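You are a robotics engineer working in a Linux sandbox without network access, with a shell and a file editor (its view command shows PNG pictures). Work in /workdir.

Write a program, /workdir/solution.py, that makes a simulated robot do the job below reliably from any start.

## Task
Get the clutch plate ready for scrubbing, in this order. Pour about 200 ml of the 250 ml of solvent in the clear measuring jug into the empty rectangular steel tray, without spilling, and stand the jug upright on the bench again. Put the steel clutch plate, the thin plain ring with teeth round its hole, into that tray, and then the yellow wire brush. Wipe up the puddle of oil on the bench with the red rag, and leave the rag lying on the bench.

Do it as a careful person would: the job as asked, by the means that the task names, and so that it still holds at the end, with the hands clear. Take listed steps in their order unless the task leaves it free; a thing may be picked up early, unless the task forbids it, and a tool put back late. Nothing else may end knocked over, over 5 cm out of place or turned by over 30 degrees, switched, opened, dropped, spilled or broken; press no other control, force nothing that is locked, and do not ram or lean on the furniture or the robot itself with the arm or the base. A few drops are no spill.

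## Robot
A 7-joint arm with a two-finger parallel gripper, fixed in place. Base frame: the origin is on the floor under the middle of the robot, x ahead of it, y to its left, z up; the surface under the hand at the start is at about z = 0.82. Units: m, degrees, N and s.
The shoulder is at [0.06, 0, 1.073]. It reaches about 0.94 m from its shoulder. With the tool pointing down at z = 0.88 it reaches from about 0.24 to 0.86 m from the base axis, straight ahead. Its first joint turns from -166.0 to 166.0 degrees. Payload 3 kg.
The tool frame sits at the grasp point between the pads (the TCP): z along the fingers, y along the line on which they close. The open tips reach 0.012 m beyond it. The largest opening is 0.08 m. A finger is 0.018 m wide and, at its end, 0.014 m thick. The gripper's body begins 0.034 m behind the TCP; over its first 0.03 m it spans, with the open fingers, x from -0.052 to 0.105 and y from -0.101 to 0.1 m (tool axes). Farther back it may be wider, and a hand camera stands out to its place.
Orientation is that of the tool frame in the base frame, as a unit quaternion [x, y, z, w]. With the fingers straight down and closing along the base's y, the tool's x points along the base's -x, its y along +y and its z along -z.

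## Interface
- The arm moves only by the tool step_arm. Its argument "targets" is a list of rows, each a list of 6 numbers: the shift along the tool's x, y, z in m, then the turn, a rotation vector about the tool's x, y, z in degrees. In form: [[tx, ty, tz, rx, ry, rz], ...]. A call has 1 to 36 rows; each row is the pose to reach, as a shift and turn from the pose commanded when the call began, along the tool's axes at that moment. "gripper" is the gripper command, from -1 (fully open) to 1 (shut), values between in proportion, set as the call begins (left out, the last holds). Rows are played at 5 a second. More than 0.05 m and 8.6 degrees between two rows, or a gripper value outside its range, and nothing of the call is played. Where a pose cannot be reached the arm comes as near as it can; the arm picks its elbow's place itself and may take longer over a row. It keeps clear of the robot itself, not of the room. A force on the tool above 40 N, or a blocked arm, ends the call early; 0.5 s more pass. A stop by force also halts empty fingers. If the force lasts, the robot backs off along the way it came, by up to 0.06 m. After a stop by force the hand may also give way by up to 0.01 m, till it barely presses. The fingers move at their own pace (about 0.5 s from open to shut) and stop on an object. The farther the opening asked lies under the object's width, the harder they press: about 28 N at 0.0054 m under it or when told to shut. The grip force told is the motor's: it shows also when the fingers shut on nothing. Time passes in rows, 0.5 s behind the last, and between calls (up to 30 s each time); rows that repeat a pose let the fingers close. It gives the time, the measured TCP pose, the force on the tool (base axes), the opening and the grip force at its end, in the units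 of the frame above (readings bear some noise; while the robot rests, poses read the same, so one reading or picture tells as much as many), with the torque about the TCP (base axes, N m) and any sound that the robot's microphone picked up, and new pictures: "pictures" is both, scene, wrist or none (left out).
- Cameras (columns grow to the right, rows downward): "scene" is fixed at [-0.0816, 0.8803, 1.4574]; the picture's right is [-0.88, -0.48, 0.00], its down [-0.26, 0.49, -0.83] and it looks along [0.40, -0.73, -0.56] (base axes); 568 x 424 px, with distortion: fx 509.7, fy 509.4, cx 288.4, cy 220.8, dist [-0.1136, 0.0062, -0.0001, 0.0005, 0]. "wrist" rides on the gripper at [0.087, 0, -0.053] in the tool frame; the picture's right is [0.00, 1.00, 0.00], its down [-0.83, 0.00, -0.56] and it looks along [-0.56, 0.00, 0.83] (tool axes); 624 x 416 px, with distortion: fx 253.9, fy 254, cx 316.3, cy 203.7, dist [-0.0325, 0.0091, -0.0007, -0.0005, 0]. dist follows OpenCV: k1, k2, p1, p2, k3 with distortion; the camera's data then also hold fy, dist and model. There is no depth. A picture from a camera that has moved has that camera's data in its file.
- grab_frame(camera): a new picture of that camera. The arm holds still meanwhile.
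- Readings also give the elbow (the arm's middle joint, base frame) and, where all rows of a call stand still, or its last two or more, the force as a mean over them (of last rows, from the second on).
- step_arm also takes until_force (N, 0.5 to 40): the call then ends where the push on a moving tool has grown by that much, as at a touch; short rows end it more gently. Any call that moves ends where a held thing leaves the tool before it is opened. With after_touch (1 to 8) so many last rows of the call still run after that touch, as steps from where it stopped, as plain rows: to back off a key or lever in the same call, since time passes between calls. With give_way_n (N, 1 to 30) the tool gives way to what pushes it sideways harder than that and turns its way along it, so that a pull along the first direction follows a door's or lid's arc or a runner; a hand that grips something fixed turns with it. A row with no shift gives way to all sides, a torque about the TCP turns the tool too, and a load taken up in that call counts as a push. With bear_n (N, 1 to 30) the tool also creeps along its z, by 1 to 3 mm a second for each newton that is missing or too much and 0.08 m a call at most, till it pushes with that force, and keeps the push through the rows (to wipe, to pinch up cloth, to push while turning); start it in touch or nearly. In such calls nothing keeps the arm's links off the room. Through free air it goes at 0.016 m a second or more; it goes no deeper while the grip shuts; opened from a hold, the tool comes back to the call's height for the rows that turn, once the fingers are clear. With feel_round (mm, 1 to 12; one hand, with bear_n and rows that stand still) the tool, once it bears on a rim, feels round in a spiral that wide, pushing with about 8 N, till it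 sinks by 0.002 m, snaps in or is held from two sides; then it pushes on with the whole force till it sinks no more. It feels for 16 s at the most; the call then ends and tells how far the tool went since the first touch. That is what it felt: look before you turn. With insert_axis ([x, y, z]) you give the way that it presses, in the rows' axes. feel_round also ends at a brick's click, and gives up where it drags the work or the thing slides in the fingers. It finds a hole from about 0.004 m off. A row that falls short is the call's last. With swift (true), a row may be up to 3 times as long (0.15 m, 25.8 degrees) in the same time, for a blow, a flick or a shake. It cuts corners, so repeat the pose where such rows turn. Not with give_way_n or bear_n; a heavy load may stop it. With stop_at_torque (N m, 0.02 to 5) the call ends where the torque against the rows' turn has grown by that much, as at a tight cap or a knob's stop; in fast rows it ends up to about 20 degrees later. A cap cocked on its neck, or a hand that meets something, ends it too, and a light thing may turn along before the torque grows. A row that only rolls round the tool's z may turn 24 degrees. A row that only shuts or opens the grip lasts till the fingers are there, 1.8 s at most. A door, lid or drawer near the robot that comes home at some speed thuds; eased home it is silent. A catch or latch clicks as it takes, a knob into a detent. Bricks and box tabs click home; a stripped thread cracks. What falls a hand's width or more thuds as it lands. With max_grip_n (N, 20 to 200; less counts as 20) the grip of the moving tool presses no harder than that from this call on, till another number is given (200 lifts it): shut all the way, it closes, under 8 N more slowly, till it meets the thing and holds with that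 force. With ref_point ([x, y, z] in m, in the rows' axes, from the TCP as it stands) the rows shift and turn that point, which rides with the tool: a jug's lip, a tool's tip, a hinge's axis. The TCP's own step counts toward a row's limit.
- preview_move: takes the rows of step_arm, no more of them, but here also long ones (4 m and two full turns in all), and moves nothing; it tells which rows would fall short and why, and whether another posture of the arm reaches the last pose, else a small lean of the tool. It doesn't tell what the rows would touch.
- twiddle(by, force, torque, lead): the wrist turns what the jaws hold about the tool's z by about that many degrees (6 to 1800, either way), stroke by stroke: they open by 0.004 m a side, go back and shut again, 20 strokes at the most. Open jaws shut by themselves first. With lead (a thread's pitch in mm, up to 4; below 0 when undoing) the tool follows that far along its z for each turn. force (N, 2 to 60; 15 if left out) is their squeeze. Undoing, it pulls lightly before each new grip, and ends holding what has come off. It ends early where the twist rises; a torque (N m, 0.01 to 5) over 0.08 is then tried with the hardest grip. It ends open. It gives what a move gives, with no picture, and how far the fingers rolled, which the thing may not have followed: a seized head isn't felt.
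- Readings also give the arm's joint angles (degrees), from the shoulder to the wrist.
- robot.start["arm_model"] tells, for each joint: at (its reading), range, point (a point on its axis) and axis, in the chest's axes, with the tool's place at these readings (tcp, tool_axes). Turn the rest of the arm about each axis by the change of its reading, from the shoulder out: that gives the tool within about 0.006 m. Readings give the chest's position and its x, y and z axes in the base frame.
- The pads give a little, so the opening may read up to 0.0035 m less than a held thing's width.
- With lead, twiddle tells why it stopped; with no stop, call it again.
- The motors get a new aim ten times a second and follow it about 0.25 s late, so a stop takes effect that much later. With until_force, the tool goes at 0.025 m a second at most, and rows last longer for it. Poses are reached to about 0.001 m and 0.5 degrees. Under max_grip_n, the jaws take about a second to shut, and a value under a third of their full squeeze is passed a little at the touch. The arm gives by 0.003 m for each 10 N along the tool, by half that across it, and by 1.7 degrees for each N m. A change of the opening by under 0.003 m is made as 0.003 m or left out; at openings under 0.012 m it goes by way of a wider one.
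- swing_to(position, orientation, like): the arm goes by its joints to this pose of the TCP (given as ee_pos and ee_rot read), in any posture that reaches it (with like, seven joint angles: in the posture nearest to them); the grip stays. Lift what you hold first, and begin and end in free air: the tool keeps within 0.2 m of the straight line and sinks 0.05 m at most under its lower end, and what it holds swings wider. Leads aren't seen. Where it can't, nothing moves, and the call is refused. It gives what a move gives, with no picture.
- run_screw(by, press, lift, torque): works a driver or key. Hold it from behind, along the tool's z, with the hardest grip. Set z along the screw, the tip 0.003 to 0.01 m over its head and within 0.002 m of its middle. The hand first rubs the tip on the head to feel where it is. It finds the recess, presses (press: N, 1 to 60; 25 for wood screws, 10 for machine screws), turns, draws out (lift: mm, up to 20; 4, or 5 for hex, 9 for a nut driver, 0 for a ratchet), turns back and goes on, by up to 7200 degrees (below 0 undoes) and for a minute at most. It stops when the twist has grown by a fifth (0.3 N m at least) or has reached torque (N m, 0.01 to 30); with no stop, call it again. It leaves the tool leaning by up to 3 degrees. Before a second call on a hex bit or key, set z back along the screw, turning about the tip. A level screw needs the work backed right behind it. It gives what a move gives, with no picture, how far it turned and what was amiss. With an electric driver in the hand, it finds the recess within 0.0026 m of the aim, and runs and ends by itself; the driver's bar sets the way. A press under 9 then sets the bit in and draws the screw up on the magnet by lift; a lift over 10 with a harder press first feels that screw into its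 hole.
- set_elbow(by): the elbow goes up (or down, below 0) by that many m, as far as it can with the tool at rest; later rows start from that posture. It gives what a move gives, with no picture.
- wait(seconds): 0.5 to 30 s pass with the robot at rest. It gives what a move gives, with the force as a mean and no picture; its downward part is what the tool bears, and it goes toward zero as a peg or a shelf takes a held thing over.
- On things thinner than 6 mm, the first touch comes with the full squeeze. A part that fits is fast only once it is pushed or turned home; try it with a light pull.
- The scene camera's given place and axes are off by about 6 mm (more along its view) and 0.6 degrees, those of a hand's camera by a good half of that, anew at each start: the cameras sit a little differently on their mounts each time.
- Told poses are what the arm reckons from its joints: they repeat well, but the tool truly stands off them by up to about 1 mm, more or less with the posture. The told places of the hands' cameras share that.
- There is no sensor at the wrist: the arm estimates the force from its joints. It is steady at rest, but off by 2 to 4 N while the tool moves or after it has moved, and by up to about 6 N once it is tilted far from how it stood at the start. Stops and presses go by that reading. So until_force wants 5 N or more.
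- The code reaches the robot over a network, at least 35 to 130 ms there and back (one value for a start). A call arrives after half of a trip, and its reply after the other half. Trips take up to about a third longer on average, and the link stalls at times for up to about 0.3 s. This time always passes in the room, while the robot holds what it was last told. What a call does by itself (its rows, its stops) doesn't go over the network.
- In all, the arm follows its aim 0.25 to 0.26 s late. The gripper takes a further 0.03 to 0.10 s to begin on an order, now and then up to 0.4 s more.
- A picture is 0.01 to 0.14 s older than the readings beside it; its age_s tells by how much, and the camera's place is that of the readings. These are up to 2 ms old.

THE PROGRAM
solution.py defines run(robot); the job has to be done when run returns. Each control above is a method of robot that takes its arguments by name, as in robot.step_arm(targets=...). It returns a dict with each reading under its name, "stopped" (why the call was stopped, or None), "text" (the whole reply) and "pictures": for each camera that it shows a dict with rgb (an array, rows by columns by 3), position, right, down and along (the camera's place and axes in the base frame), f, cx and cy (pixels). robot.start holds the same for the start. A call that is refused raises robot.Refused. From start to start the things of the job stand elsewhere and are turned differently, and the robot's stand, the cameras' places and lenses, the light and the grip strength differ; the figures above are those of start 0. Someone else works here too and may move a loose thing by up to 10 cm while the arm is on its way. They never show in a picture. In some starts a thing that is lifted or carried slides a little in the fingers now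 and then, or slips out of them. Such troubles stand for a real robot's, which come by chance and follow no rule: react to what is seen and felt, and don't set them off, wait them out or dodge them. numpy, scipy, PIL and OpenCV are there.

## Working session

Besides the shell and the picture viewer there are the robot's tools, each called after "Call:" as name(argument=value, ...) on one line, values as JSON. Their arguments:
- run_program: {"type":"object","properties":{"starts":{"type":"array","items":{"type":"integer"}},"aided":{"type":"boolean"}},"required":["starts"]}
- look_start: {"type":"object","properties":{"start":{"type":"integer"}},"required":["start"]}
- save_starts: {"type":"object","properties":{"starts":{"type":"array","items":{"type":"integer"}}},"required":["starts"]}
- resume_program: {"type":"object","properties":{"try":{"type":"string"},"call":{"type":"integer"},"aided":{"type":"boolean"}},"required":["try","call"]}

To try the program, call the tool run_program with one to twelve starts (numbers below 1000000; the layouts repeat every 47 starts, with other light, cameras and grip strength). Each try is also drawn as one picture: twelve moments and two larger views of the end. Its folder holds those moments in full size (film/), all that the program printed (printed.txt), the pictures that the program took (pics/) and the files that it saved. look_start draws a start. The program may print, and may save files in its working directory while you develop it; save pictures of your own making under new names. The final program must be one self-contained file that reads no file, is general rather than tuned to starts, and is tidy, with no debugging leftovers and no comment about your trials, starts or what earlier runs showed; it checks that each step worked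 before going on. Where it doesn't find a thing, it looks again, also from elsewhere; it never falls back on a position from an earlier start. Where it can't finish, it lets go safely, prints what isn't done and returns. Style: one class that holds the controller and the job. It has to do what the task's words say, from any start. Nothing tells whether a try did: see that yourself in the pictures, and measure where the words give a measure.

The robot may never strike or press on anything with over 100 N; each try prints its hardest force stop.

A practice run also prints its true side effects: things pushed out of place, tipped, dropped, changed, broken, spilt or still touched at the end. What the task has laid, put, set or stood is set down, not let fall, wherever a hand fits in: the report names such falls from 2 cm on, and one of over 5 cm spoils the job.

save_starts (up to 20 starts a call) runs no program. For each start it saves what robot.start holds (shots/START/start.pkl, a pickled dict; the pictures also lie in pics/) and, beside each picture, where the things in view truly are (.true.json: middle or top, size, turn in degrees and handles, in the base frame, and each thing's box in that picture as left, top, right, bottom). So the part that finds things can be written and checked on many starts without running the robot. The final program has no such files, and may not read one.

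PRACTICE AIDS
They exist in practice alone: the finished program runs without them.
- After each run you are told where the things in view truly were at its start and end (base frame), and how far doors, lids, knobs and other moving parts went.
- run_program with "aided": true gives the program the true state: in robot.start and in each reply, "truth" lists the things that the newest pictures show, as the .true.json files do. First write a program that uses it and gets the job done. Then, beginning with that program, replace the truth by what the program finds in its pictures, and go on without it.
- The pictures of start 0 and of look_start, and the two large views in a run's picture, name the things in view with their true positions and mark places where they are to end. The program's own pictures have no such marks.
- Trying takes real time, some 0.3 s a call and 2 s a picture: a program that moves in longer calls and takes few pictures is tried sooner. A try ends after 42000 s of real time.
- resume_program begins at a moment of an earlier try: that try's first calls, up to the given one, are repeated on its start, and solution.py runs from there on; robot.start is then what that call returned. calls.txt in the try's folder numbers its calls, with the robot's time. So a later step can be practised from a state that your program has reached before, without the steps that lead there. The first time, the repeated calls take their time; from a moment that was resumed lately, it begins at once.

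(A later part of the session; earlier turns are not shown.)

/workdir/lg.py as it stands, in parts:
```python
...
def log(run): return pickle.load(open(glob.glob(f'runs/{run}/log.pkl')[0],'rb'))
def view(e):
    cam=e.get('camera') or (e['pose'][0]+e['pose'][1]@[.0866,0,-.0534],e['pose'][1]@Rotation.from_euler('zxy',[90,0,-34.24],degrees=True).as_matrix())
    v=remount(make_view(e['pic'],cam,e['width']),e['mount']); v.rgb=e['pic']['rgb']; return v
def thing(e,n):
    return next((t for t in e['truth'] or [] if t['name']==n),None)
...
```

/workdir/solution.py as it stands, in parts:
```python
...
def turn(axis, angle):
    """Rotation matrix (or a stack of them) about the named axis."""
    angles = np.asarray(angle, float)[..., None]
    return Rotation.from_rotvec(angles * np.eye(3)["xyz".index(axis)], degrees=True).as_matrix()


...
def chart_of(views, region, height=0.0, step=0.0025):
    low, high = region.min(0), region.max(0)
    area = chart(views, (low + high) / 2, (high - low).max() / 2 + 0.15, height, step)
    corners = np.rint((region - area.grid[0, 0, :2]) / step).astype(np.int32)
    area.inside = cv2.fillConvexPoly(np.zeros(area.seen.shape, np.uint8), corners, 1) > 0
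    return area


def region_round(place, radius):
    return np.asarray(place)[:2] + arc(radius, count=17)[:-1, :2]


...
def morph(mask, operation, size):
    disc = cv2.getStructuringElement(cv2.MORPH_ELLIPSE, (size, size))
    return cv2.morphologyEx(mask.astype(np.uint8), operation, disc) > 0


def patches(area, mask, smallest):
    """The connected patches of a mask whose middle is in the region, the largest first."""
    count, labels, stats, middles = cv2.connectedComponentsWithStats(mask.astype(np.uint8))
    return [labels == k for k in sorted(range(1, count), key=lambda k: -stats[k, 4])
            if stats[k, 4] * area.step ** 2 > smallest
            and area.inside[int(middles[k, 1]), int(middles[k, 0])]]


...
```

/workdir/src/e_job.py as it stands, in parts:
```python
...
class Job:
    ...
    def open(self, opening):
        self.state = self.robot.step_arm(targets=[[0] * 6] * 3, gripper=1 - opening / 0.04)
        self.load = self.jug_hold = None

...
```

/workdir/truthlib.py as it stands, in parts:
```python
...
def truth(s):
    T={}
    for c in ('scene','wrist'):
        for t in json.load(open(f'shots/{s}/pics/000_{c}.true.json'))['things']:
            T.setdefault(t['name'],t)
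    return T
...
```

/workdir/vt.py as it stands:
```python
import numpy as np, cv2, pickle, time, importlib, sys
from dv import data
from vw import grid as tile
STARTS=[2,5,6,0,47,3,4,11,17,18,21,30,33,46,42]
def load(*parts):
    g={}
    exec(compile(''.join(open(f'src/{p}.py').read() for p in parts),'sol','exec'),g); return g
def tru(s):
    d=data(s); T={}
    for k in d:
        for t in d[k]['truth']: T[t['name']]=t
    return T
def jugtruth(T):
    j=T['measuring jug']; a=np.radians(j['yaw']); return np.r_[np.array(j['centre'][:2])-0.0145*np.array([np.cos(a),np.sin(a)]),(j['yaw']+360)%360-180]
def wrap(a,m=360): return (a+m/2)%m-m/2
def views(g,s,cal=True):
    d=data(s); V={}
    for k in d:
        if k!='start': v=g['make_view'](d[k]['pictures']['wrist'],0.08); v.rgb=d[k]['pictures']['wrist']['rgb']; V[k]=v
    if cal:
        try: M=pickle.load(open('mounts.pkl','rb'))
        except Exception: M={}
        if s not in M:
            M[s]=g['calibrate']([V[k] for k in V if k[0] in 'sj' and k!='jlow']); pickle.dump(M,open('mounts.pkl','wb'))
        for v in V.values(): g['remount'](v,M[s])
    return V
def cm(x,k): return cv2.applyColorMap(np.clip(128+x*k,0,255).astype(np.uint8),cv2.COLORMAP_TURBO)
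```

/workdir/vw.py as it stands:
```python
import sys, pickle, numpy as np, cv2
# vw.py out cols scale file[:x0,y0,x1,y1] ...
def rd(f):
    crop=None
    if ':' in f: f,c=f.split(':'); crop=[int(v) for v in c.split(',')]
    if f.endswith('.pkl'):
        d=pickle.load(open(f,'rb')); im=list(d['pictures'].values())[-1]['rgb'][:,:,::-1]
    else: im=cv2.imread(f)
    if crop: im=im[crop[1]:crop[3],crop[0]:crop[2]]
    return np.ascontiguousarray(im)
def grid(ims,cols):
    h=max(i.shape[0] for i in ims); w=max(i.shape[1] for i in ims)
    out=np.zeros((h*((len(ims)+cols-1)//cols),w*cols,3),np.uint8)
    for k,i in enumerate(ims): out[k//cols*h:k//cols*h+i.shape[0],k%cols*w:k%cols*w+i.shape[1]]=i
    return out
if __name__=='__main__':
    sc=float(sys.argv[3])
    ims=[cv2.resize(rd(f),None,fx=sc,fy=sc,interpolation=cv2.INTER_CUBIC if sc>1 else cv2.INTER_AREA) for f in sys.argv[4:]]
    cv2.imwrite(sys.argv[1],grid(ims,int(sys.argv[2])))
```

```bash
cd /workdir && sed -n 330,610p src/e_job.py; cat src/z_dev.py src/z_dump.py
```

```text
        """Tips the jug over the tray, ever more slowly, up to a tilt; breaks off if it slides or is hindered."""
        spot, yaw = self.plan_pour(last_tilt)
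        if not self.travel(self.pouring_tool(spot, yaw, CARRY_TILT), speed=0.12, spin=25):
            return False
        done = all(self.check_jug() and self.move(self.pouring_tool(spot, yaw, tilt), spin=spin)
                   for tilt, spin in ((50, 10), (last_tilt - 10, 5), (last_tilt - 4, 4), (last_tilt, 3)))
        if done:
            self.state = self.robot.wait(seconds=3)
            self.amount = FILL - PORTION
            self.check_jug()
        if self.holds(HANDLE_WIDTHS):
            self.move(self.pouring_tool(spot, yaw, CARRY_TILT), spin=20)
        return done

    def stand_jug(self, stands):
        """Stands the jug at the first of these places that can be reached; False if it is not held till then."""
        self.check_jug()
        if self.jug_hold is None:
            return False
        for place, yaw in stands:
            poses = rocking_poses(place, yaw, self.jug_hold)
            corners = self.route(raised(poses[0], 0.035))
            if self.has_posture(corners[-1], poses[-1]) and self.in_reach(*corners, poses[-1]):
                break
        else:
            raise RuntimeError("there is no way to stand the jug up")
        self.move(*corners, speed=0.15, spin=30)
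        self.check_jug()
        if self.jug_hold is None:
            return False
        poses = rocking_poses(place, yaw, self.jug_hold)
        self.move(raised(poses[0], 0.015), speed=0.05)
        self.lower(raised(poses[0], -0.002), 5)
        self.move(*[raised(pose, 0.002) for pose in poses[1:]], speed=0.04, until_force=12)
        self.lower(raised(self.pose, -0.012), 5)
        self.open(0.07)
        self.jug = SimpleNamespace(place=place, yaw=yaw)
        self.move(raised(self.pose, 0.05), speed=0.08)
        return True

    # ------------------------------------------------------------ the plate and the brush

    def put_plate_in_tray(self):
        def grips(plate):
            """The thin wall of the ring can only be pinched with the fingertips flat on the bench."""
            for yaw, side in product(range(0, 360, 15), (-1, 1)):
                rotation = fingers_down(yaw)
                place = plate.place + side * (PLATE_RADIUS + PLATE_HOLE) / 2 * rotation[:, 1]
                yield 0, (place + tip_depth(rotation, 0.046) * UP, rotation)

        self.put_in_tray(SimpleNamespace(
            name="plate", find=find_plate, find_in_tray=partial(find_plate, height=TRAY_FLOOR + 0.002),
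            grips=grips, opening=0.046, widths=(0.024, 0.033), press=0.003,
            points=PLATE_POINTS, yaws=range(0, 360, 15), room=np.array([0.03, 0.0, 0.0])))

    def put_brush_in_tray(self):
        def grips(brush):
            for flip, along, roll, outward in product((0, 180), (0, -0.02, 0.02), (0, -7, 7, -14, 14),
                                                      (0, -5, -10, 12, 24)):
                rotation = fingers_down(brush.yaw + flip, outward, brush.place) @ turn("x", roll)
                place = brush.place + along * turn("z", brush.yaw)[:, 0]
                cost = 40 * abs(along) + abs(roll) / 10 + abs(outward) / 5
                yield cost, (place + (tip_depth(rotation, 0.04) + 0.002) * UP, rotation)

        self.put_in_tray(SimpleNamespace(
            name="brush", find=find_brush, find_in_tray=partial(find_brush, height=TRAY_FLOOR + BRUSH_BACK),
            grips=grips, opening=0.04, widths=(0.004, 0.024), press=0.0,
            points=BRUSH_POINTS, yaws=(0, 180), room=np.array([0.0, 0.03, 0.0])))

    def put_in_tray(self, kind):
        """Picks a thing up and lays it into the tray, anew wherever it is if it was missed or lost."""
        near, misses = None, 0
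        for attempt in range(12):
            thing = self.locate(kind.find, kind.name, near)
            grip = self.hover_over(self.grips_on(kind, thing, attempt), 0.11) if misses < 2 else None
            hold = grip and self.pick_up(kind, thing, grip)
            if hold:
                self.lower_into_tray(kind, hold)
            elif not grip:
                self.slide_into_the_open(kind, thing)
            misses = misses + 1 if grip and not hold else 0
            near = on_bench(self.pose[0])
            self.open(kind.opening)
            self.move(raised(self.pose, max(0, 0.95 - self.pose[0][2])))
            self.open(0.08)
            if hold and beside_tray(near, self.tray) < 0.05 and self.is_in_tray(kind):
                return
        raise RuntimeError(f"the {kind.name} did not get into the tray")

    def grips_on(self, kind, thing, attempt):
        """The grips for which there is room, with their costs; each attempt prefers another direction."""
        grips = [(cost, pose, self.clearance(pose, kind.opening)) for cost, pose in kind.grips(thing)]
        wanted = (45, 15, 75)[attempt % 3]
        return [(cost + 600 * max(0, 0.006 - room) + abs(twist_of(pose) - wanted) / 200, pose)
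                for cost, pose, room in grips if room > 0.001]

    def pick_up(self, kind, thing, grip):
        """Grips the thing under the hand and gives its frame in the tool's; None if it was moved or missed."""
        again = kind.find([self.look()], region_round(thing.place, 0.02))
        if not again or abs((again.yaw - thing.yaw + 90) % 180 - 90) > 8:
            return None
        grip = grip[0] + again.place - thing.place, grip[1]
        self.open(kind.opening)
        if not self.move(raised(grip, 0.018)) or self.lower(raised(grip, -kind.press)) > 0.007:
            return None
        self.shut()
        across = self.pose[1][:, 1]
        along = unit(np.cross(across, UP))
        hold = hold_of(self.pose, (again.place, np.c_[along, across, np.cross(along, across)]))
        if self.holds(kind.widths):
            self.load = placed(kind.points, hold)
            self.move(raised(self.pose, 0.03), speed=0.05)
        return hold if self.holds(kind.widths) else None

    def lower_into_tray(self, kind, hold):
        """Carries the held thing to the tray and lowers it as far as the hand fits in."""
        options, tray, away = [], turn("z", self.tray.yaw), turn("z", bearing(self.tray.place))
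        for yaw, shift, outward in product(kind.yaws, (0, -0.5, 0.5, -1, 1), (0, 4, 8)):
            place = self.tray.place + tray @ (shift * kind.room) + (TRAY_FLOOR + 0.002) * UP
            pose = tool_for((place, away @ turn("y", -outward) @ away.T @ turn("z", self.tray.yaw + yaw)), hold)
            lift = max(0.002 - self.clearance(pose, kind.opening), place[2] - placed(self.load, pose)[:, 2].min())
            cost = 100 * lift + abs(shift) / 3 + outward / 5 + abs(twist_of(pose) - 45) / 400
            options.append((cost, raised(pose, lift)))
        for pose in self.reachable(options, 0.08):
            beside = self.beside_rim(pose)
            if self.in_reach(*self.route(beside), raised(beside, 0.04), raised(pose, 0.05), pose):
                if self.travel(beside, speed=0.2) and self.move(*self.route(raised(pose, 0.01), 0.008)):
                    self.lower(pose)
                elif self.holds(kind.widths):
                    raise RuntimeError(f"the {kind.name} met something on its way")
                return
        raise RuntimeError("the tray is out of reach")

    def beside_rim(self, pose):
        """A pose in the tray, moved out past the handier of its long sides, as low as the hand is now."""
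        across = 0.16 * turn("z", self.tray.yaw)[:, 1]
        place = min(pose[0] + across, pose[0] - across,
                    key=lambda place: np.linalg.norm(place - self.pose[0]) + 2 * radius_of(place))
        return np.r_[place[:2], self.pose[0][2]], pose[1]

    def slide_into_the_open(self, kind, thing):
        """Slides a thing that lies awkwardly to the nearest roomy place well within reach."""
        places, room = self.bare_places(lambda area: cells_near(area, thing.place, 0.03)
                                        | morph(oily_wood(area), cv2.MORPH_DILATE, 5))
        cost = np.linalg.norm(places - thing.place, axis=1) + 3 * np.maximum(0.12 - room, 0)
        cost += 3 * np.maximum(abs(radius_of(places) - 0.53) - 0.17, 0)
        cost += 3 * np.maximum(0.25 - np.linalg.norm(places - self.jug.place, axis=1), 0)
        spots = np.unique([on_bench(pose[0]).round(2) for _, pose in kind.grips(thing)], axis=0)
        shift = places[cost.argmin()] - thing.place
        if np.linalg.norm(shift) > 0.03:
            self.slide([(-20 * (spot - thing.place) @ unit(shift), spot) for spot in spots], shift, kind.name)

    def slide(self, spots, shift, name):
        """Presses the shut fingers on the cheapest of (cost, place) pairs, and slides what lies there along."""
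        options = []
        for (cost, spot), twist, lean in product(spots, range(-90, 181, 30), (0, 10, -10, 20, -20, 40)):
            rotation = fingers_down(bearing(spot) + twist) @ turn("y", lean)
            pose = on_bench(spot, 0.002 + tip_depth(rotation, 0.0)), rotation
            if min(self.clearance((pose[0] + share * shift, rotation), 0.0) for share in (0, 0.5, 1)) > 0.004:
                options.append((cost + abs(lean) / 10 + abs(twist) / 200, pose))
        pose = self.hover_over(options, 0.07)
        if pose is None:
            raise RuntimeError(f"the {name} is out of reach")
        self.shut()
        self.move(raised(pose, 0.02))
        self.lower(raised(pose, -0.008))
        self.move((self.pose[0] + shift, pose[1]), speed=0.06, bear_n=8)
        self.move(raised(self.pose, 0.06))

    def is_in_tray(self, kind):
        for side in (0, 70):
            view = self.inspect(self.tray.place, side)
            self.tray = find_tray([view], region_round(self.tray.place, 0.12)) or self.tray
            thing = kind.find_in_tray([view], region_round(self.tray.place, 0.09))
            if thing and beside_tray(thing.place, self.tray) < -0.02:
                return True
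        return False

    # ------------------------------------------------------------ wiping

    def wipe_oil(self):
        """Wipes and lays the rag aside, till a close look finds no more oil."""
        self.survey()
        puddle = self.locate(find_puddle, "puddle")
        place, near, wiped = puddle.place, None, False
        for _ in range(8):
            rag = self.locate(find_rag, "rag", near)
            if wiped:
                puddle = find_puddle([self.inspect(place, 0, 0.24)], region_round(place, 0.14), 0.00005)
                if not puddle:
                    return
            wiped = self.pinch_rag(rag) and self.rub(puddle) and self.lay_rag_aside(place, rag)
            near = on_bench(self.pose[0])
            self.open(0.08)
            self.move(raised(self.pose, 0.1))
        raise RuntimeError("some oil is left")

    def pinch_rag(self, rag):
        """Pinches up a fold well inside the rag's edges; a rag that is too far out is first drawn nearer."""
        options = []
        inside = rag.depth > min(0.055, 0.8 * rag.depth.max())
        for cell, depth in zip(rag.cells[inside][::7], rag.depth[inside][::7]):
            for twist in range(-90, 181, 30):
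                pose = on_bench(cell, 0.014), fingers_down(bearing(cell) + twist)
                if radius_of(cell) < 0.81 and self.clearance(pose, 0.08) > 0.004:
                    options.append((100 * max(0, 0.085 - depth) + 5 * radius_of(cell) + abs(twist) / 200, pose))
        grip = self.hover_over(options, 0.06)
        if grip is None:
            near = (rag.depth > 0.018) & (radius_of(rag.cells) < 0.87)
            spots = list(zip(-100 * rag.depth[near][::3], rag.cells[near][::3]))
            self.slide(spots, 0.14 * unit(on_bench(SHOULDER) - rag.place), "rag")
            return False
        self.move(raised(grip, 0.015))
        self.lower(raised(grip, -0.008))
        self.state = self.robot.step_arm(targets=[[0] * 6] * 3, bear_n=12)
        self.shut(bear_n=12)
        self.load = np.zeros((1, 3))
        self.move(raised(self.pose, 0.03), speed=0.04)
        return self.holds(RAG_WIDTHS)

    def drag(self, goal):
        """Pulls the rag over the bench to a pose, round the tray, and presses it down there."""
        corners = [(on_bench(pose[0], 0.045), pose[1]) for pose in (self.pose, goal)]
        way = blend(*list(self.legs(corners))[1], np.linspace(0, 1, 15))
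        place, rotation = min(way, key=lambda pose: beside_tray(pose[0], self.tray))
        gap = beside_tray(place, self.tray)
        if gap < 0.045:
            corners.insert(1, (place + (0.08 - gap) * unit(on_bench(place) - self.tray.place), rotation))
        if not self.move(*corners, raised(goal, 0.012), speed=0.12, spin=30):
            return False
        self.lower(raised(goal, -0.008))
        return self.holds(RAG_WIDTHS)

    def rub(self, puddle):
        """Presses the rag on the bench and runs it over the puddle, lane by lane."""
        plans = []
        for yaw in range(0, 360, 10):
            rotation, middle = fingers_down(yaw), on_bench(puddle.place, 0.014)
            x, y, _ = ((puddle.cells - puddle.place) @ rotation).T
            lanes = [[(middle + rotation @ [across, along, 0], rotation) for along in (y.min() - 0.03, y.max() + 0.03)]
                     for across in np.linspace(x.min(), x.max(), 13)[1:-1]]
            lanes = [lane for lane in lanes if min(self.clearance(pose, 0.0) for pose in lane) > 0.004]
            if lanes:
                plans.append((-len(lanes) + abs(twist_of(lanes[0][0])) / 100, lanes))
        lanes = next((lanes for _, lanes in sorted(plans, key=lambda plan: plan[0])
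                      if self.has_posture(*lanes[0], *lanes[-1])), None)
        if lanes is None:
            raise RuntimeError("the puddle is out of reach")
        first = int(apart(self.pose, lanes[0][1])[0] < apart(self.pose, lanes[0][0])[0])
        corners = [pose for number, lane in enumerate(np.linspace(0, len(lanes) - 1, 4).round().astype(int))
                   for pose in lanes[lane][::-1 if (number + first) % 2 else 1]]
        if not self.drag(corners[0]):
            return False
        for place, rotation in corners[1:]:
            self.move((np.r_[place[:2], self.pose[0][2]], rotation), speed=0.08, bear_n=8)
            if not self.holds(RAG_WIDTHS):
                return False
        return True

    def lay_rag_aside(self, puddle, rag):
        """Takes the rag back to a bare part of the bench, well away from where the puddle was."""
        options = []
        for place, space in zip(*self.bare_places(lambda area: cells_near(area, puddle, 0.07) | (area.red > 0.05))):
            pose = on_bench(place, 0.014), fingers_down(bearing(place))
            distance = np.linalg.norm(place - puddle)
            if 0.2 < distance < 0.4 and self.clearance(pose, 0.08) > 0.004:
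                cost = abs(distance - 0.26) + 2 * max(0, 0.15 - space) + 0.2 * np.linalg.norm(place - rag.place)
                options.append((cost, pose))
        goal = next(self.reachable(options, 0.1), None)
        if goal is None:
            raise RuntimeError("there is no room for the rag")
        return self.drag(goal)


def run(robot):
    Job(robot).run()


# ---- development hooks (not part of the final program)
import pickle, sys, traceback
class Dev(Job):
    def __init__(s, robot):
        super().__init__(robot); s.log=[]; s.ev=[]; s.sum=[]; real=robot; outer=s
        class R:
            def __getattr__(q,n): return getattr(real,n)
            def grab_frame(q,**k): outer.last=real.grab_frame(**k); return outer.last
        s.robot=R()
    def say(s,*a): s.ev.append('%5.0f '%s.state['time_s']+' '.join(str(np.round(x,3).tolist()) if isinstance(x,(np.ndarray,float)) else str(x) for x in a))
    def who(s): return '/'.join(f.name for f in traceback.extract_stack()[:-2] if f.name not in ('run','<module>','<genexpr>','<listcomp>','<lambda>') and hasattr(Job,f.name))
    def look(s):
        v=super().look(); d=s.last
        s.log.append(dict(tag=s.who(),pic=d['pictures']['wrist'],truth=d.get('truth'),pose=s.pose,camera=(v.told[0],v.told[1].T),width=s.state['width'],mount=s.mount.copy(),hold=s.jug_hold,jug=s.jug and SimpleNamespace(**vars(s.jug)),tray=s.tray,time=s.state['time_s'],force=s.state['grasp_force'],joints=s.state['joint angles']))
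        s.say('look',len(s.log)-1,s.who())
        return v
    def move(s,*c,**k):
        ok=super().move(*c,**k); st=s.state['stopped'] or ''
        if not ok and not ('until_force' in k and 'as was aske' in st): s.say('  move-fail',s.who(),s.pose[0],c[-1][0],'w',s.state['width'],st[:70])
        return ok
    def in_reach(s,*c):
        ok=super().in_reach(*c)
        if not ok: s.say('  short',s.who(),c[-1][0],round(twist_of(c[-1])),s.state['joint angles'])
        return ok
    def shut(s,**k):
        super().shut(**k); s.say('shut',s.who(),s.pose[0],round(twist_of(s.pose)),'w',s.state['width'],s.state['grasp_force'],'j3',s.state['joint angles'][2])
    def open(s,o):
        if s.load is not None: s.say('open',s.pose[0],round(twist_of(s.pose)),'w',s.state['width'])
        super().open(o)
    def take_jug(s):
        s.say('AMOUNT',float(s.amount)); return super().take_jug()
    def pour_solvent(s):
        super().pour_solvent(); s.say('AMOUNT',float(s.amount))
    def check_jug(s):
        had=s.jug_hold is not None; ok=super().check_jug()
        if s.jug_hold is not None:
            if not ok: s.say('  JUG SLID')
            R=s.pose[1]@s.jug_hold[1]; tr=[t['tilt'] for t in (s.log[-1]['truth'] or []) if t['name']=='measuring jug']
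            s.say('  sag %.1f'%np.degrees(np.arcsin(s.jug_hold[1][2,0])),'tilt %.1f'%np.degrees(np.arccos(R[2,2])),'true',tr)
        elif had: s.say('  JUG LOST')
        return ok
def run(robot):
    j=Dev(robot)
    try: j.run()
    finally:
        pickle.dump(j.log,open('log.pkl','wb')); open('events.txt','w').write('\n'.join(j.ev)+'\n')
class Dump(Dev):
    def run(s):
        super().run()
        try:
            s.approach_jug(); s.take_jug(); spot=on_bench(s.jug.place); yaw=bearing(spot)+100
            s.travel(s.pouring_tool(spot,yaw,40)); s.move(s.pouring_tool(spot,yaw,100),spin=15); s.robot.wait(seconds=5); s.say('dumped',s.pose[1][2,2])
        except Exception as e: print('dump failed',e)
Dev=Dump
```

```bash
cd /workdir && cat ev.sh sm.py; awk 'length>120{print FILENAME": "FNR": "length}' src/[a-e]_*.py; for s in 28 29 35; do echo == $s; grep -n -i "lower_into_tray\|open \|shut" runs/028_start$s/events.txt | tail -12; done; ls runs/028_start28
```

```text
#!/bin/bash
# ev.sh run from-pattern lines
sed -n "/$2/,\$p" runs/$1/events.txt | sed 's#put_[a-z]*_in_tray/put_in_tray/##; s#/look$##; s#pour_solvent/pour_solvent/##' | grep -v 'look [0-9]* .*\(survey\|inspect\|pick_up\)$' | awk '{k=$0; sub(/^ *[0-9]+ /,"",k); if (k!=p && !(k ~ /^ *\[\(/ && k==q)) print; if (k ~ /^ *\[\(/) q=k; p=k}' | cut -c1-175 | head -${3:-30}
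# sm.py runNNN : one-line summaries from events.txt / log.pkl
import glob,sys,re,pickle,numpy as np
for d in sorted(glob.glob(f'runs/{sys.argv[1]}*'),key=lambda d:int(d.split('start')[1].split('_')[0])):
    try: ev=open(d+'/events.txt').read().splitlines()
    except Exception: print(d,'no events'); continue
    am=[round(float(l.split()[-1])) for l in ev if 'AMOUNT' in l]
    tl=[l.split() for l in ev if ' sag ' in l]; top=max(tl,key=lambda w:float(w[4])) if tl else None
    odd=[re.sub(r'\S*/','',' '.join(l.split()[:3]))+(' LOST' if 'left the tool' in l else '') for l in ev if 'move-fail' in l or 'JUG ' in l]
    L=pickle.load(open(d+'/log.pkl','rb')); moved=[]; first={}; touched=set()
    sh={k:min([float(l.split()[0]) for l in ev if ' shut ' in l and k in l],default=1e9) for k in ('take_jug','put_plate','put_brush','wipe_oil')}
    names={'measuring jug':sh['take_jug'],'steel clutch plate':sh['put_plate'],'yellow wire brush':sh['put_brush'],'red rag':sh['wipe_oil']}
    for i,e in enumerate(L):
        for t in e['truth'] or []:
            n=t['name']
            if (n in names or 'tray' in n) and e['time']<names.get(n,1e9):
                c=np.array(t['centre'])
                if n in first and np.linalg.norm(c-first[n])>.006: moved.append('%s %dmm @%d'%(n.split()[-1],np.linalg.norm(c-first[n])*1e3,i))
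                first[n]=c
    print(d[5:],'t',ev[-1].split()[0],'looks',len(L),'ml',am,'top',top and ' '.join(top[2:3]+top[4:]),'shuts',sum(' shut ' in l for l in ev),'short',sum(' short ' in l for l in ev),*odd,*moved,'|',open(d+'/printed.txt').read().strip()[-120:].replace('The job is done.','ok'))
src/e_job.py: 252: 121
== 28
13:   67 shut pour_solvent/pour_solvent/take_jug/take_jug [0.122, 0.373, 0.939] -76 w 0.022 26.2 j3 -4.2
31:  124 open [0.325, 0.355, 0.939] 102 w 0.022
37:  152 shut put_plate_in_tray/put_in_tray/pick_up [0.52, 0.006, 0.832] 44 w 0.029 26.5 j3 1.4
38:  160 open [0.547, 0.299, 0.843] 43 w 0.029
42:  183 shut put_brush_in_tray/put_in_tray/pick_up [0.366, 0.156, 0.834] 43 w 0.014 25.9 j3 0.1
43:  193 open [0.587, 0.29, 0.843] 106 w 0.014
52:  249 shut wipe_oil/pinch_rag [0.804, 0.111, 0.834] 0 w 0.002 10.7 j3 -1.9
53:  279 open [0.78, 0.056, 0.837] 0 w 0.002
== 29
13:   78 shut pour_solvent/pour_solvent/take_jug/take_jug [0.285, 0.375, 0.939] 190 w 0.022 43.1 j3 -15.9
31:  131 open [0.278, 0.328, 0.939] 104 w 0.022
37:  164 shut put_plate_in_tray/put_in_tray/pick_up [0.762, -0.208, 0.833] 46 w 0.028 38.8 j3 23.3
38:  175 open [0.656, 0.235, 0.844] 38 w 0.028
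42:  197 shut put_brush_in_tray/put_in_tray/pick_up [0.378, 0.177, 0.834] 6 w 0.014 43.1 j3 42.0
43:  208 open [0.622, 0.254, 0.843] 111 w 0.014
52:  265 shut wipe_oil/pinch_rag [0.844, 0.077, 0.834] 0 w 0.009 30.7 j3 11.1
53:  296 open [0.828, 0.045, 0.836] 0 w 0.008
== 35
13:   71 shut pour_solvent/pour_solvent/take_jug/take_jug [0.209, 0.39, 0.94] 161 w 0.022 27.7 j3 -0.1
31:  126 open [0.237, 0.378, 0.94] 103 w 0.022
37:  154 shut put_plate_in_tray/put_in_tray/pick_up [0.611, -0.111, 0.832] 41 w 0.03 27.9 j3 -5.7
38:  164 open [0.589, 0.314, 0.843] 44 w 0.03
42:  186 shut put_brush_in_tray/put_in_tray/pick_up [0.35, 0.232, 0.834] -5 w 0.014 27.7 j3 12.7
43:  198 open [0.551, 0.324, 0.843] 102 w 0.014
52:  251 shut wipe_oil/pinch_rag [0.77, 0.148, 0.834] 0 w 0.012 24.5 j3 -2.0
53:  282 open [0.745, 0.11, 0.835] 0 w 0.002
calls.txt
events.txt
film
film.png
log.pkl
pics
printed.txt
solution.py
```

```bash
cd /workdir && cat > t40.py <<'E'
import glob,pickle,numpy as np
for d in sorted(glob.glob('runs/028_*')+glob.glob('runs/024_*')):
    L=pickle.load(open(d+'/log.pkl','rb'))
    def th(e,n): return next((t for t in e['truth'] or [] if n in t['name']),None)
    i=[k for k,e in enumerate(L) if 'put_brush' in e['tag'] and 'pick_up' in e['tag']]
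    j=[k for k,e in enumerate(L) if 'put_brush' in e['tag'] and 'is_in_tray' in e['tag']]
    k=[k for k,e in enumerate(L) if 'put_plate' in e['tag'] and 'is_in_tray' in e['tag']]
    if not(i and j and k): continue
    a=th(L[k[-1]],'rectangular steel tray') or th(L[k[-1]],'tray'); b=th(L[j[-1]],'tray'); br=th(L[j[-1]],'yellow wire')
    y=np.radians(a['yaw']) if 'yaw' in a else None
    if y is None: print(a); break
    R=np.array([[np.cos(y),np.sin(y)],[-np.sin(y),np.cos(y)]])
    est=L[j[-1]]['tray']
    print(d[5:], 'tray moved',(R@(np.array(b['centre'])-a['centre'])[:2]*1e3).round(1),'brush rel old',(R@(np.array(br['centre'])-a['centre'])[:2]*1e3).round(1),'z',br['centre'][2],'tilt',br.get('tilt'),'est err',(R@(L[i[-1]]['tray'].place-a['centre'])[:2]*1e3).round(1))
print(a,br)
E
python3 t40.py
```

```text
024_start10 tray moved [0. 0.] brush rel old [ 0.  -1.4] z 0.833 tilt 90 est err [0.7 0.2]
024_start13 tray moved [-1.4 -0. ] brush rel old [-5.7 -0. ] z 0.831 tilt 6 est err [-0.1  0.1]
024_start16 tray moved [0. 0.] brush rel old [ 2. -1.] z 0.83 tilt 5 est err [0. 0.]
024_start17 tray moved [0. 0.] brush rel old [ 1.4 -2.8] z 0.831 tilt 6 est err [0.7 0.2]
024_start19 tray moved [0. 0.] brush rel old [2.1 2.1] z 0.831 tilt 6 est err [0.5 0.5]
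024_start30 tray moved [0. 0.] brush rel old [-0.7  0.7] z 0.831 tilt 6 est err [0.6 0.4]
024_start40 tray moved [0. 0.] brush rel old [2.1 0.7] z 0.831 tilt 6 est err [-0. -0.]
024_start6 tray moved [0. 0.] brush rel old [0.9 2. ] z 0.83 tilt 5 est err [-0.9  1. ]
028_start1 tray moved [0. 0.] brush rel old [-4.2 -1.4] z 0.831 tilt 6 est err [ 1.2 -0.2]
028_start28 tray moved [-2.8 -0. ] brush rel old [-7.1  1.4] z 0.831 tilt 6 est err [0.2 0.7]
028_start29 tray moved [-1.4 -0. ] brush rel old [-5.7  1.4] z 0.831 tilt 6 est err [-0.2  0.7]
028_start31 tray moved [0. 0.] brush rel old [4. 1.] z 0.831 tilt 6 est err [0.3 0.8]
028_start32 tray moved [0. 0.] brush rel old [3.5 0.7] z 0.831 tilt 6 est err [ 1.6 -0.2]
028_start33 tray moved [0. 0.] brush rel old [4.9 2.1] z 0.83 tilt 5 est err [0.9 0.5]
028_start34 tray moved [0. 0.] brush rel old [-3.5  2.1] z 0.831 tilt 6 est err [1.4 0.9]
028_start35 tray moved [-5.7 -0. ] brush rel old [-10.6   0.7] z 0.831 tilt 6 est err [0.4 0.6]
028_start36 tray moved [0. 0.] brush rel old [2.8 0. ] z 0.831 tilt 6 est err [0.4 0.6]
028_start38 tray moved [0. 0.] brush rel old [ 2.8 -1.4] z 0.83 tilt 5 est err [ 1.8 -0.4]
028_start39 tray moved [0. 0.] brush rel old [2.8 0. ] z 0.831 tilt 6 est err [-0.1  1.1]
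028_start41 tray moved [0. 0.] brush rel old [1. 0.] z 0.83 tilt 5 est err [0.3 0.3]
{'name': 'wash tray', 'centre': [0.57, -0.26, 0.847], 'size': [0.238, 0.168, 0.055], 'yaw': 90.0, 'tilt': 0, 'foot_top_z': [0.82, 0.875]} {'name': 'yellow wire brush', 'centre': [0.57, -0.259, 0.83], 'size': [0.19, 0.016, 0.022], 'yaw': -91.0, 'tilt': 5, 'foot_top_z': [0.81, 0.85]}
```

```bash
cd /workdir && cat lg.py && cat > t41.py <<'E'
import glob,pickle,numpy as np
import solution as S
from lg import *
def ends(views,region,height=S.BRUSH_BACK):
    area = S.chart_of(views, region, height - 0.003, 0.0015)
    yellow = (area.yellow > 0.3) & (abs(area.red) < 0.3) & (area.light > -0.7)
    for patch in S.patches(area, S.morph(yellow, S.cv2.MORPH_CLOSE, 7), 0.0006):
        return area.grid[patch][:, :2]
for d in sorted(glob.glob('runs/028_*')+glob.glob('runs/024_*')):
    L=pickle.load(open(d+'/log.pkl','rb'))
    def th(e,n): return next((t for t in e['truth'] or [] if n in t['name']),None)
    i=[k for k,e in enumerate(L) if 'put_brush' in e['tag'] and 'pick_up' in e['tag']]
    if not i: continue
    i=i[-1]; out=[]
    for k in (i-1,i):
        t=th(L[k],'yellow wire'); v=view(L[k]); c=np.array(t['centre'])
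        p=ends([v],S.region_round(c,0.05)); ax=S.turn('z',t['yaw'])[:2,0]
        cam=np.sign(ax@(v.origin-c)[:2])
        a=(p-c[:2])@ax; out.append('%6.1f %6.1f mid %5.1f cam %+d'%(a.min()*1e3,a.max()*1e3,(a.min()+a.max())*500,cam))
    print(d[5:].ljust(12),' | '.join(out),t['tilt'])
E
python3 t41.py
```

```text
import pickle,glob,sys,numpy as np,cv2
from vw import grid as tile
import vt
G=vt.load('a_head','b_vision','c_find','d_arm','e_job'); globals().update(G)
np.set_printoptions(precision=2,suppress=True,linewidth=200)
def log(run): return pickle.load(open(glob.glob(f'runs/{run}/log.pkl')[0],'rb'))
def view(e):
    cam=e.get('camera') or (e['pose'][0]+e['pose'][1]@[.0866,0,-.0534],e['pose'][1]@Rotation.from_euler('zxy',[90,0,-34.24],degrees=True).as_matrix())
    v=remount(make_view(e['pic'],cam,e['width']),e['mount']); v.rgb=e['pic']['rgb']; return v
def thing(e,n):
    return next((t for t in e['truth'] or [] if t['name']==n),None)
def draw(v,pts=None,crop=(0,0,624,416),k=1,boost=1):
    im=v.rgb[crop[1]:crop[3],crop[0]:crop[2],::-1].astype(np.float32)
    if boost!=1: im=(im-im.mean((0,1)))*boost+128
    im=cv2.resize(np.clip(im,0,255).astype(np.uint8),None,fx=k,fy=k,interpolation=cv2.INTER_CUBIC if k>1 else cv2.INTER_AREA)
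    if pts is not None:
        for p in project(v,pts)[0]: cv2.circle(im,tuple(int(round(x)) for x in (p-crop[:2]+.5)*k-.5),1,(0,0,255),-1)
    return im
if __name__=='__main__':
    # lg.py run cols scale idx...
    L=log(sys.argv[1]); cv2.imwrite('tmp/a.png',tile([draw(view(L[int(i)]),k=float(sys.argv[3])) for i in sys.argv[4:]],int(sys.argv[2])))
024_start10   -95.4   77.9 mid  -8.8 cam -1 |  -94.3   97.9 mid   1.8 cam -1 90
024_start13   -94.3   94.3 mid  -0.0 cam +1 |  -94.3  107.4 mid   6.6 cam -1 5
024_start16   -93.1   93.5 mid   0.2 cam +1 |  -91.9   93.5 mid   0.8 cam +1 5
024_start17   -93.2   94.6 mid   0.7 cam +1 |  -91.1   94.6 mid   1.8 cam +1 5
024_start19   -92.6   94.6 mid   1.0 cam +1 |  -91.2   93.3 mid   1.0 cam +1 5
024_start30   -94.5   98.2 mid   1.8 cam -1 |  -91.9   93.2 mid   0.6 cam +1 5
024_start40   -93.9  101.3 mid   3.7 cam -1 |  -89.6   95.0 mid   2.7 cam +1 5
024_start6    -94.3  101.1 mid   3.4 cam -1 |  -88.4   93.7 mid   2.7 cam +1 5
028_start1    -94.1   98.4 mid   2.1 cam +1 |  -94.4  108.4 mid   7.0 cam -1 5
028_start28   -95.0  102.8 mid   3.9 cam -1 |  -91.3  109.9 mid   9.3 cam -1 5
028_start29   -95.5  104.3 mid   4.4 cam -1 |  -95.5  110.4 mid   7.4 cam -1 5
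028_start31   -94.3  100.9 mid   3.3 cam -1 |  -89.0   94.4 mid   2.7 cam +1 5
028_start32   -93.9   93.9 mid   0.0 cam +1 |  -91.9   93.9 mid   1.0 cam +1 5
028_start33   -93.4   95.5 mid   1.0 cam +1 |  -91.4   94.3 mid   1.5 cam +1 5
028_start34   -93.5   98.7 mid   2.6 cam -1 |  -93.7  107.4 mid   6.9 cam -1 5
028_start35   -95.6  103.3 mid   3.9 cam -1 |  -90.6  109.1 mid   9.3 cam -1 5
028_start36   -92.6   96.3 mid   1.8 cam +1 |  -89.3   93.8 mid   2.2 cam +1 5
028_start38   -94.6   98.0 mid   1.7 cam -1 |  -90.4   93.7 mid   1.7 cam +1 5
028_start39   -91.2   94.9 mid   1.9 cam +1 |  -88.2   93.9 mid   2.9 cam +1 5
028_start41   -93.3   95.1 mid   0.9 cam +1 |  -90.3   93.3 mid   1.5 cam +1 5
```

```bash
cd /workdir && for r in 016 017 019 020 024 028; do python3 sm.py $r 2>/dev/null | grep -o "^[0-9]*_start[0-9]*\|[a-z]* [0-9]*mm @[0-9]*" | tr '\n' ' ' | sed 's/[0-9]*_start/s/g'; echo; done
```

```text
s1 jug 63mm @12 jug 417mm @13 jug 6mm @14 jug 15mm @15 jug 8mm @16 jug 6mm @17 jug 544mm @18 jug 31mm @19 plate 387mm @24 brush 25mm @27 brush 355mm @31 rag 91mm @39 jug 78mm @43 s2 jug 78mm @12 jug 586mm @13 jug 11mm @14 jug 23mm @15 jug 8mm @16 jug 7mm @17 jug 518mm @18 jug 39mm @19 plate 146mm @22 plate 294mm @26 brush 228mm @29 rag 89mm @37 jug 80mm @41 s3 jug 78mm @12 jug 542mm @13 jug 6mm @14 jug 12mm @15 jug 7mm @16 jug 6mm @17 jug 520mm @18 jug 40mm @19 plate 429mm @22 brush 260mm @25 rag 218mm @33 jug 79mm @37 s4 jug 76mm @15 jug 576mm @16 jug 7mm @17 jug 16mm @18 jug 9mm @19 jug 7mm @20 jug 511mm @21 jug 46mm @22 plate 402mm @25 brush 250mm @28 rag 111mm @36 jug 79mm @40 s5 jug 65mm @12 jug 501mm @13 jug 11mm @15 jug 11mm @16 jug 6mm @17 jug 470mm @18 jug 40mm @19 plate 276mm @22 brush 288mm @25 s6 jug 77mm @12 jug 522mm @13 jug 9mm @14 jug 11mm @15 jug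 10mm @16 jug 452mm @18 jug 44mm @19 plate 352mm @22 brush 284mm @25 rag 110mm @33 jug 78mm @37 s7 jug 79mm @12 jug 587mm @13 jug 10mm @14 jug 19mm @15 jug 9mm @16 jug 6mm @17 jug 501mm @18 jug 36mm @19 plate 10mm @22 plate 295mm @26 brush 46mm @29 brush 236mm @33 rag 250mm @41 jug 79mm @45 s8 jug 61mm @12 jug 495mm @13 jug 11mm @14 jug 15mm @15 jug 9mm @16 jug 7mm @17 jug 456mm @18 jug 34mm @19 plate 388mm @22 brush 291mm @25 rag 182mm @33 
s17 s19 s22 s25 s26 s30 s37 s39 s41 s51 
s0 s5 s17 s19 s25 s30 s37 s51 
s9 s10 s12 s13 s14 s15 s16 s20 s21 s23 s24 s27 
s6 s10 s13 s16 s17 s19 s30 s40 
s1 s28 s29 s31 s32 s33 s34 s35 s36 s38 s39 s41 
```

```bash
cd /workdir && cat truthlib.py | head -20; cat > t42.py <<'E'
import glob,pickle,numpy as np,json,os
for d in sorted(glob.glob('runs/0*_start*')):
    if not os.path.exists(d+'/log.pkl') or int(d[5:8]) not in (17,19,20,24,28): continue
    s=int(d.split('start')[1].split('_')[0]); L=pickle.load(open(d+'/log.pkl','rb'))
    ev=open(d+'/events.txt').read().splitlines()
    first={}
    for f in glob.glob(f'shots/{s}/pics/*.true.json')+glob.glob(f'shots/{s}/*.true.json'):
        j=json.load(open(f)); j=j if isinstance(j,list) else j.get('things',[])
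        for t in j:
            if 'centre' in t: first[t['name']]=np.array(t['centre'])
    n0=len(first)
    sh={k:min([float(l.split()[0]) for l in ev if ' shut ' in l and k in l],default=1e9) for k in ('take_jug','put_plate','put_brush','wipe_oil')}
    names={'measuring jug':sh['take_jug'],'steel clutch plate':sh['put_plate'],'yellow wire brush':sh['put_brush'],'red rag':sh['wipe_oil']}
    out=[]
    for i,e in enumerate(L):
        for t in e['truth'] or []:
            n=t['name']
            if 'centre' not in t or e['time']>=names.get(n,1e9): continue
            c=np.array(t['centre'])
            if n in first and np.linalg.norm(c-first[n])>.008: out.append('%s %dmm @%d t%d'%(n,np.linalg.norm(c-first[n])*1e3,i,e['time']))
            first[n]=c
    if out or not n0: print(d[5:],n0,out[:4])
E
python3 t42.py
```

```text
import json,pickle,numpy as np
def truth(s):
    T={}
    for c in ('scene','wrist'):
        for t in json.load(open(f'shots/{s}/pics/000_{c}.true.json'))['things']:
            T.setdefault(t['name'],t)
    return T
def start(s): return pickle.load(open(f'shots/{s}/start.pkl','rb'))
017_start17 6 ['clutch spring 67mm @8 t53', 'clutch spring 34mm @8 t53', 'clutch spring 67mm @8 t53']
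017_start19 7 ['clutch spring 67mm @8 t55', 'clutch spring 34mm @8 t55', 'clutch spring 67mm @8 t55']
017_start22 5 ['clutch spring 67mm @8 t52', 'clutch spring 34mm @8 t52', 'clutch spring 67mm @8 t52']
017_start25 5 ['clutch spring 67mm @8 t50', 'clutch spring 34mm @8 t50', 'clutch spring 67mm @8 t50', 'clutch bolt 30mm @13 t82']
017_start26 8 ['clutch spring 67mm @8 t51', 'clutch spring 34mm @8 t51', 'clutch spring 67mm @8 t51']
017_start30 7 ['clutch spring 67mm @8 t52', 'clutch spring 35mm @8 t52', 'clutch spring 67mm @8 t52', 'clutch spring 35mm @13 t83']
017_start37 5 ['clutch spring 67mm @8 t51', 'clutch spring 35mm @8 t51', 'clutch spring 67mm @8 t51', 'clutch bolt 30mm @13 t81']
017_start39 5 ['clutch spring 67mm @13 t77', 'clutch spring 34mm @13 t77', 'clutch spring 67mm @13 t77']
017_start41 5 ['clutch spring 68mm @8 t53', 'clutch spring 34mm @8 t53', 'clutch spring 67mm @8 t53']
017_start51 5 ['clutch spring 67mm @8 t53', 'clutch spring 34mm @8 t53', 'clutch spring 67mm @8 t53']
019_start0 6 ['clutch spring 67mm @8 t54', 'clutch spring 35mm @8 t54', 'clutch spring 67mm @8 t54', 'clutch spring 35mm @13 t88']
019_start17 6 ['clutch spring 67mm @8 t52', 'clutch spring 34mm @8 t52', 'clutch spring 67mm @8 t52', 'clutch spring 34mm @13 t89']
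019_start19 7 ['clutch spring 67mm @8 t55', 'clutch spring 34mm @8 t55', 'clutch spring 67mm @8 t55', 'clutch spring 34mm @13 t93']
019_start25 5 ['clutch spring 67mm @8 t51', 'clutch spring 34mm @8 t51', 'clutch spring 67mm @8 t51', 'clutch spring 34mm @13 t90']
019_start30 7 ['clutch spring 67mm @8 t53', 'clutch spring 35mm @8 t53', 'clutch spring 67mm @8 t53', 'clutch spring 35mm @13 t89']
019_start37 5 ['clutch spring 67mm @8 t51', 'clutch spring 35mm @8 t51', 'clutch spring 67mm @8 t51', 'clutch spring 35mm @13 t89']
019_start5 5 ['clutch spring 67mm @8 t54', 'clutch spring 35mm @8 t54', 'clutch spring 67mm @8 t54', 'clutch spring 35mm @13 t90']
019_start51 5 ['clutch spring 67mm @8 t53', 'clutch spring 34mm @8 t53', 'clutch spring 67mm @8 t53', 'clutch spring 34mm @13 t95']
020_start10 5 ['clutch spring 67mm @8 t50', 'clutch spring 34mm @8 t50', 'clutch spring 67mm @8 t50', 'clutch spring 34mm @13 t85']
020_start12 5 ['clutch spring 67mm @8 t49', 'clutch spring 35mm @8 t49', 'clutch spring 67mm @8 t49', 'clutch spring 35mm @13 t86']
020_start13 5 ['clutch spring 67mm @8 t53', 'clutch spring 34mm @8 t53', 'clutch spring 67mm @8 t53', 'clutch spring 34mm @13 t90']
020_start14 8 ['clutch spring 67mm @8 t52', 'clutch spring 34mm @8 t52', 'clutch spring 67mm @8 t52', 'clutch spring 34mm @13 t87']
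020_start15 6 ['clutch spring 67mm @8 t53', 'clutch spring 34mm @8 t53', 'clutch spring 67mm @8 t53', 'clutch spring 34mm @13 t87']
020_start16 5 ['clutch spring 68mm @8 t51', 'clutch spring 34mm @8 t51', 'clutch spring 67mm @8 t51', 'clutch spring 34mm @19 t132']
020_start20 5 ['clutch spring 68mm @8 t51', 'clutch spring 34mm @8 t51', 'clutch spring 68mm @8 t51', 'clutch spring 34mm @13 t88']
020_start21 6 ['clutch bolt 31mm @8 t54', 'clutch spring 67mm @8 t54', 'clutch spring 34mm @13 t85', 'clutch spring 67mm @13 t85']
020_start23 6 ['clutch spring 67mm @8 t55', 'clutch spring 35mm @8 t55', 'clutch spring 67mm @8 t55', 'clutch bolt 30mm @9 t69']
020_start24 5 ['clutch spring 67mm @8 t52', 'clutch spring 34mm @8 t52', 'clutch spring 67mm @8 t52', 'clutch spring 34mm @13 t86']
020_start27 5 ['clutch spring 67mm @8 t55', 'clutch spring 34mm @8 t55', 'clutch spring 67mm @8 t55', 'clutch bolt 30mm @13 t87']
020_start9 5 ['clutch spring 67mm @8 t49', 'clutch spring 34mm @8 t49', 'clutch spring 67mm @8 t49', 'clutch spring 34mm @13 t83']
024_start10 5 ['clutch spring 67mm @8 t50', 'clutch spring 34mm @8 t50', 'clutch spring 67mm @8 t50', 'clutch spring 34mm @13 t87']
024_start13 5 ['clutch spring 67mm @8 t52', 'clutch spring 34mm @8 t52', 'clutch spring 67mm @8 t52', 'clutch spring 34mm @13 t89']
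024_start16 5 ['clutch spring 68mm @8 t53', 'clutch spring 34mm @8 t53', 'clutch spring 67mm @8 t53', 'clutch spring 34mm @13 t90']
024_start17 6 ['clutch spring 67mm @8 t52', 'clutch spring 34mm @8 t52', 'clutch spring 67mm @8 t52', 'clutch spring 34mm @13 t90']
024_start19 7 ['clutch spring 67mm @8 t57', 'clutch spring 34mm @8 t57', 'clutch spring 67mm @8 t57', 'clutch spring 34mm @13 t95']
024_start30 7 ['clutch spring 67mm @8 t53', 'clutch spring 35mm @8 t53', 'clutch spring 67mm @8 t53', 'clutch spring 35mm @13 t90']
024_start40 5 ['clutch spring 68mm @8 t50', 'clutch spring 34mm @8 t50', 'clutch spring 67mm @8 t50', 'clutch spring 34mm @13 t84']
024_start6 5 ['clutch bolt 30mm @8 t49', 'clutch spring 34mm @8 t49', 'clutch spring 34mm @13 t86', 'clutch spring 34mm @13 t86']
028_start1 5 ['clutch spring 67mm @8 t51', 'clutch spring 34mm @8 t51', 'clutch spring 68mm @8 t51', 'clutch bolt 31mm @11 t71']
028_start28 5 ['clutch spring 67mm @8 t47', 'clutch spring 34mm @8 t47', 'clutch spring 67mm @8 t47', 'clutch spring 34mm @13 t83']
028_start29 6 ['clutch spring 67mm @8 t55', 'clutch spring 35mm @8 t55', 'clutch spring 67mm @8 t55', 'clutch spring 35mm @13 t92']
028_start31 5 ['clutch spring 68mm @8 t49', 'clutch spring 34mm @8 t49', 'clutch spring 68mm @8 t49', 'clutch spring 34mm @13 t83']
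028_start32 7 ['clutch spring 67mm @8 t56', 'clutch spring 34mm @8 t56', 'clutch spring 67mm @8 t56', 'clutch spring 34mm @13 t93']
028_start33 5 ['clutch spring 67mm @8 t53', 'clutch spring 34mm @8 t53', 'clutch spring 67mm @8 t53', 'clutch spring 34mm @13 t89']
028_start34 5 ['clutch spring 68mm @8 t51', 'clutch spring 35mm @8 t51', 'clutch spring 67mm @8 t51', 'clutch bolt 29mm @10 t64']
028_start35 5 ['clutch spring 67mm @8 t49', 'clutch spring 34mm @8 t49', 'clutch spring 67mm @8 t49', 'clutch spring 34mm @13 t85']
028_start36 5 ['clutch spring 67mm @8 t53', 'clutch spring 34mm @8 t53', 'clutch spring 67mm @8 t53', 'clutch bolt 31mm @10 t65']
028_start38 6 ['clutch spring 67mm @8 t51', 'clutch spring 34mm @8 t51', 'clutch spring 67mm @8 t51', 'clutch spring 34mm @13 t89']
028_start39 5 ['clutch spring 67mm @13 t78', 'clutch spring 34mm @13 t78', 'clutch spring 67mm @13 t78', 'clutch spring 34mm @18 t110']
028_start41 5 ['clutch spring 68mm @8 t54', 'clutch spring 34mm @8 t54', 'clutch spring 67mm @8 t54', 'clutch spring 34mm @15 t104']
```

```bash
cd /workdir && sed -i "s/if 'centre' not in t or e\['time'\]/if 'centre' not in t or 'spring' in n or 'bolt' in n or 'friction' in n or e['time']/" t42.py && python3 t42.py | cut -c1-200; ./ev.sh 028_start39 "look 7" 14
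```

```text
   89 look 14 approach_jug
   90 look 15 approach_jug
   90 AMOUNT 248.444
   97 shut take_jug/take_jug [0.275, 0.412, 0.939] 67 w 0.022 39.1 j3 4.0
   97 look 16 take_jug/take_jug
  101 look 17 take_jug/take_jug/check_jug/check_jug
  101   sag 0.4 tilt 0.4 true [0]
  110 look 18 pour/check_jug/check_jug
  110   sag 1.8 tilt 39.4 true [38]
  113 look 19 pour/check_jug/check_jug
  113   sag 1.9 tilt 49.8 true [48]
  120 look 20 pour/check_jug/check_jug
  120   sag 1.9 tilt 68.3 true [67]
  123 look 21 pour/check_jug/check_jug
```

```bash
cd /workdir && cat > t43.py <<'E'
from lg import *
import truthlib
print({k:v.get('centre') for k,v in truthlib.truth(39).items()})
L=log('028_start39')
for i,e in enumerate(L[:16]): print(i,e['time'],e['tag'][-40:],(thing(e,'measuring jug') or {}).get('centre'),len(e['truth'] or []))
E
python3 t43.py; grep -l -i "moved\|someone" runs/*/calls.txt runs/*/printed.txt | head
```

```text
{'measuring jug': [0.227, 0.473, 0.892], 'wash tray': [0.587, 0.431, 0.847], 'workbench top': None, 'steel clutch plate': [0.426, 0.188, 0.821], 'yellow wire brush': [0.304, 0.303, 0.826], 'red rag': [0.806, 0.283, 0.823]}
0 6.3 t/pour_solvent/measure_jug/search/survey [0.227, 0.473, 0.892] 6
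1 9.7 t/pour_solvent/measure_jug/search/survey [0.227, 0.473, 0.892] 6
2 13.1 t/pour_solvent/measure_jug/search/survey [0.227, 0.473, 0.892] 6
3 18.2 t/pour_solvent/measure_jug/search/survey [0.227, 0.473, 0.892] 6
4 21.6 t/pour_solvent/measure_jug/search/survey [0.227, 0.473, 0.892] 6
5 32.9 solvent/pour_solvent/measure_jug/inspect [0.227, 0.473, 0.892] 9
6 38.6 solvent/pour_solvent/measure_jug/inspect [0.227, 0.473, 0.892] 9
7 46.2 solvent/pour_solvent/measure_jug/inspect [0.227, 0.473, 0.892] 9
8 55.0 olvent/pour_solvent/locate/search/survey [0.227, 0.473, 0.892] 6
9 58.4 olvent/pour_solvent/locate/search/survey [0.227, 0.473, 0.892] 6
10 63.2 olvent/pour_solvent/locate/search/survey [0.227, 0.473, 0.892] 6
11 66.7 olvent/pour_solvent/locate/search/survey [0.227, 0.473, 0.892] 6
12 71.4 olvent/pour_solvent/locate/search/survey [0.227, 0.473, 0.892] 6
13 78.0 pour_solvent/pour_solvent/locate/inspect [0.227, 0.473, 0.892] 16
14 89.0 pour_solvent/pour_solvent/approach_jug [0.227, 0.473, 0.892] 9
15 90.3 pour_solvent/pour_solvent/approach_jug [0.227, 0.473, 0.892] 11
runs/009_start6/printed.txt
runs/010_start11/printed.txt
runs/010_start30/printed.txt
runs/018_start51/printed.txt
```

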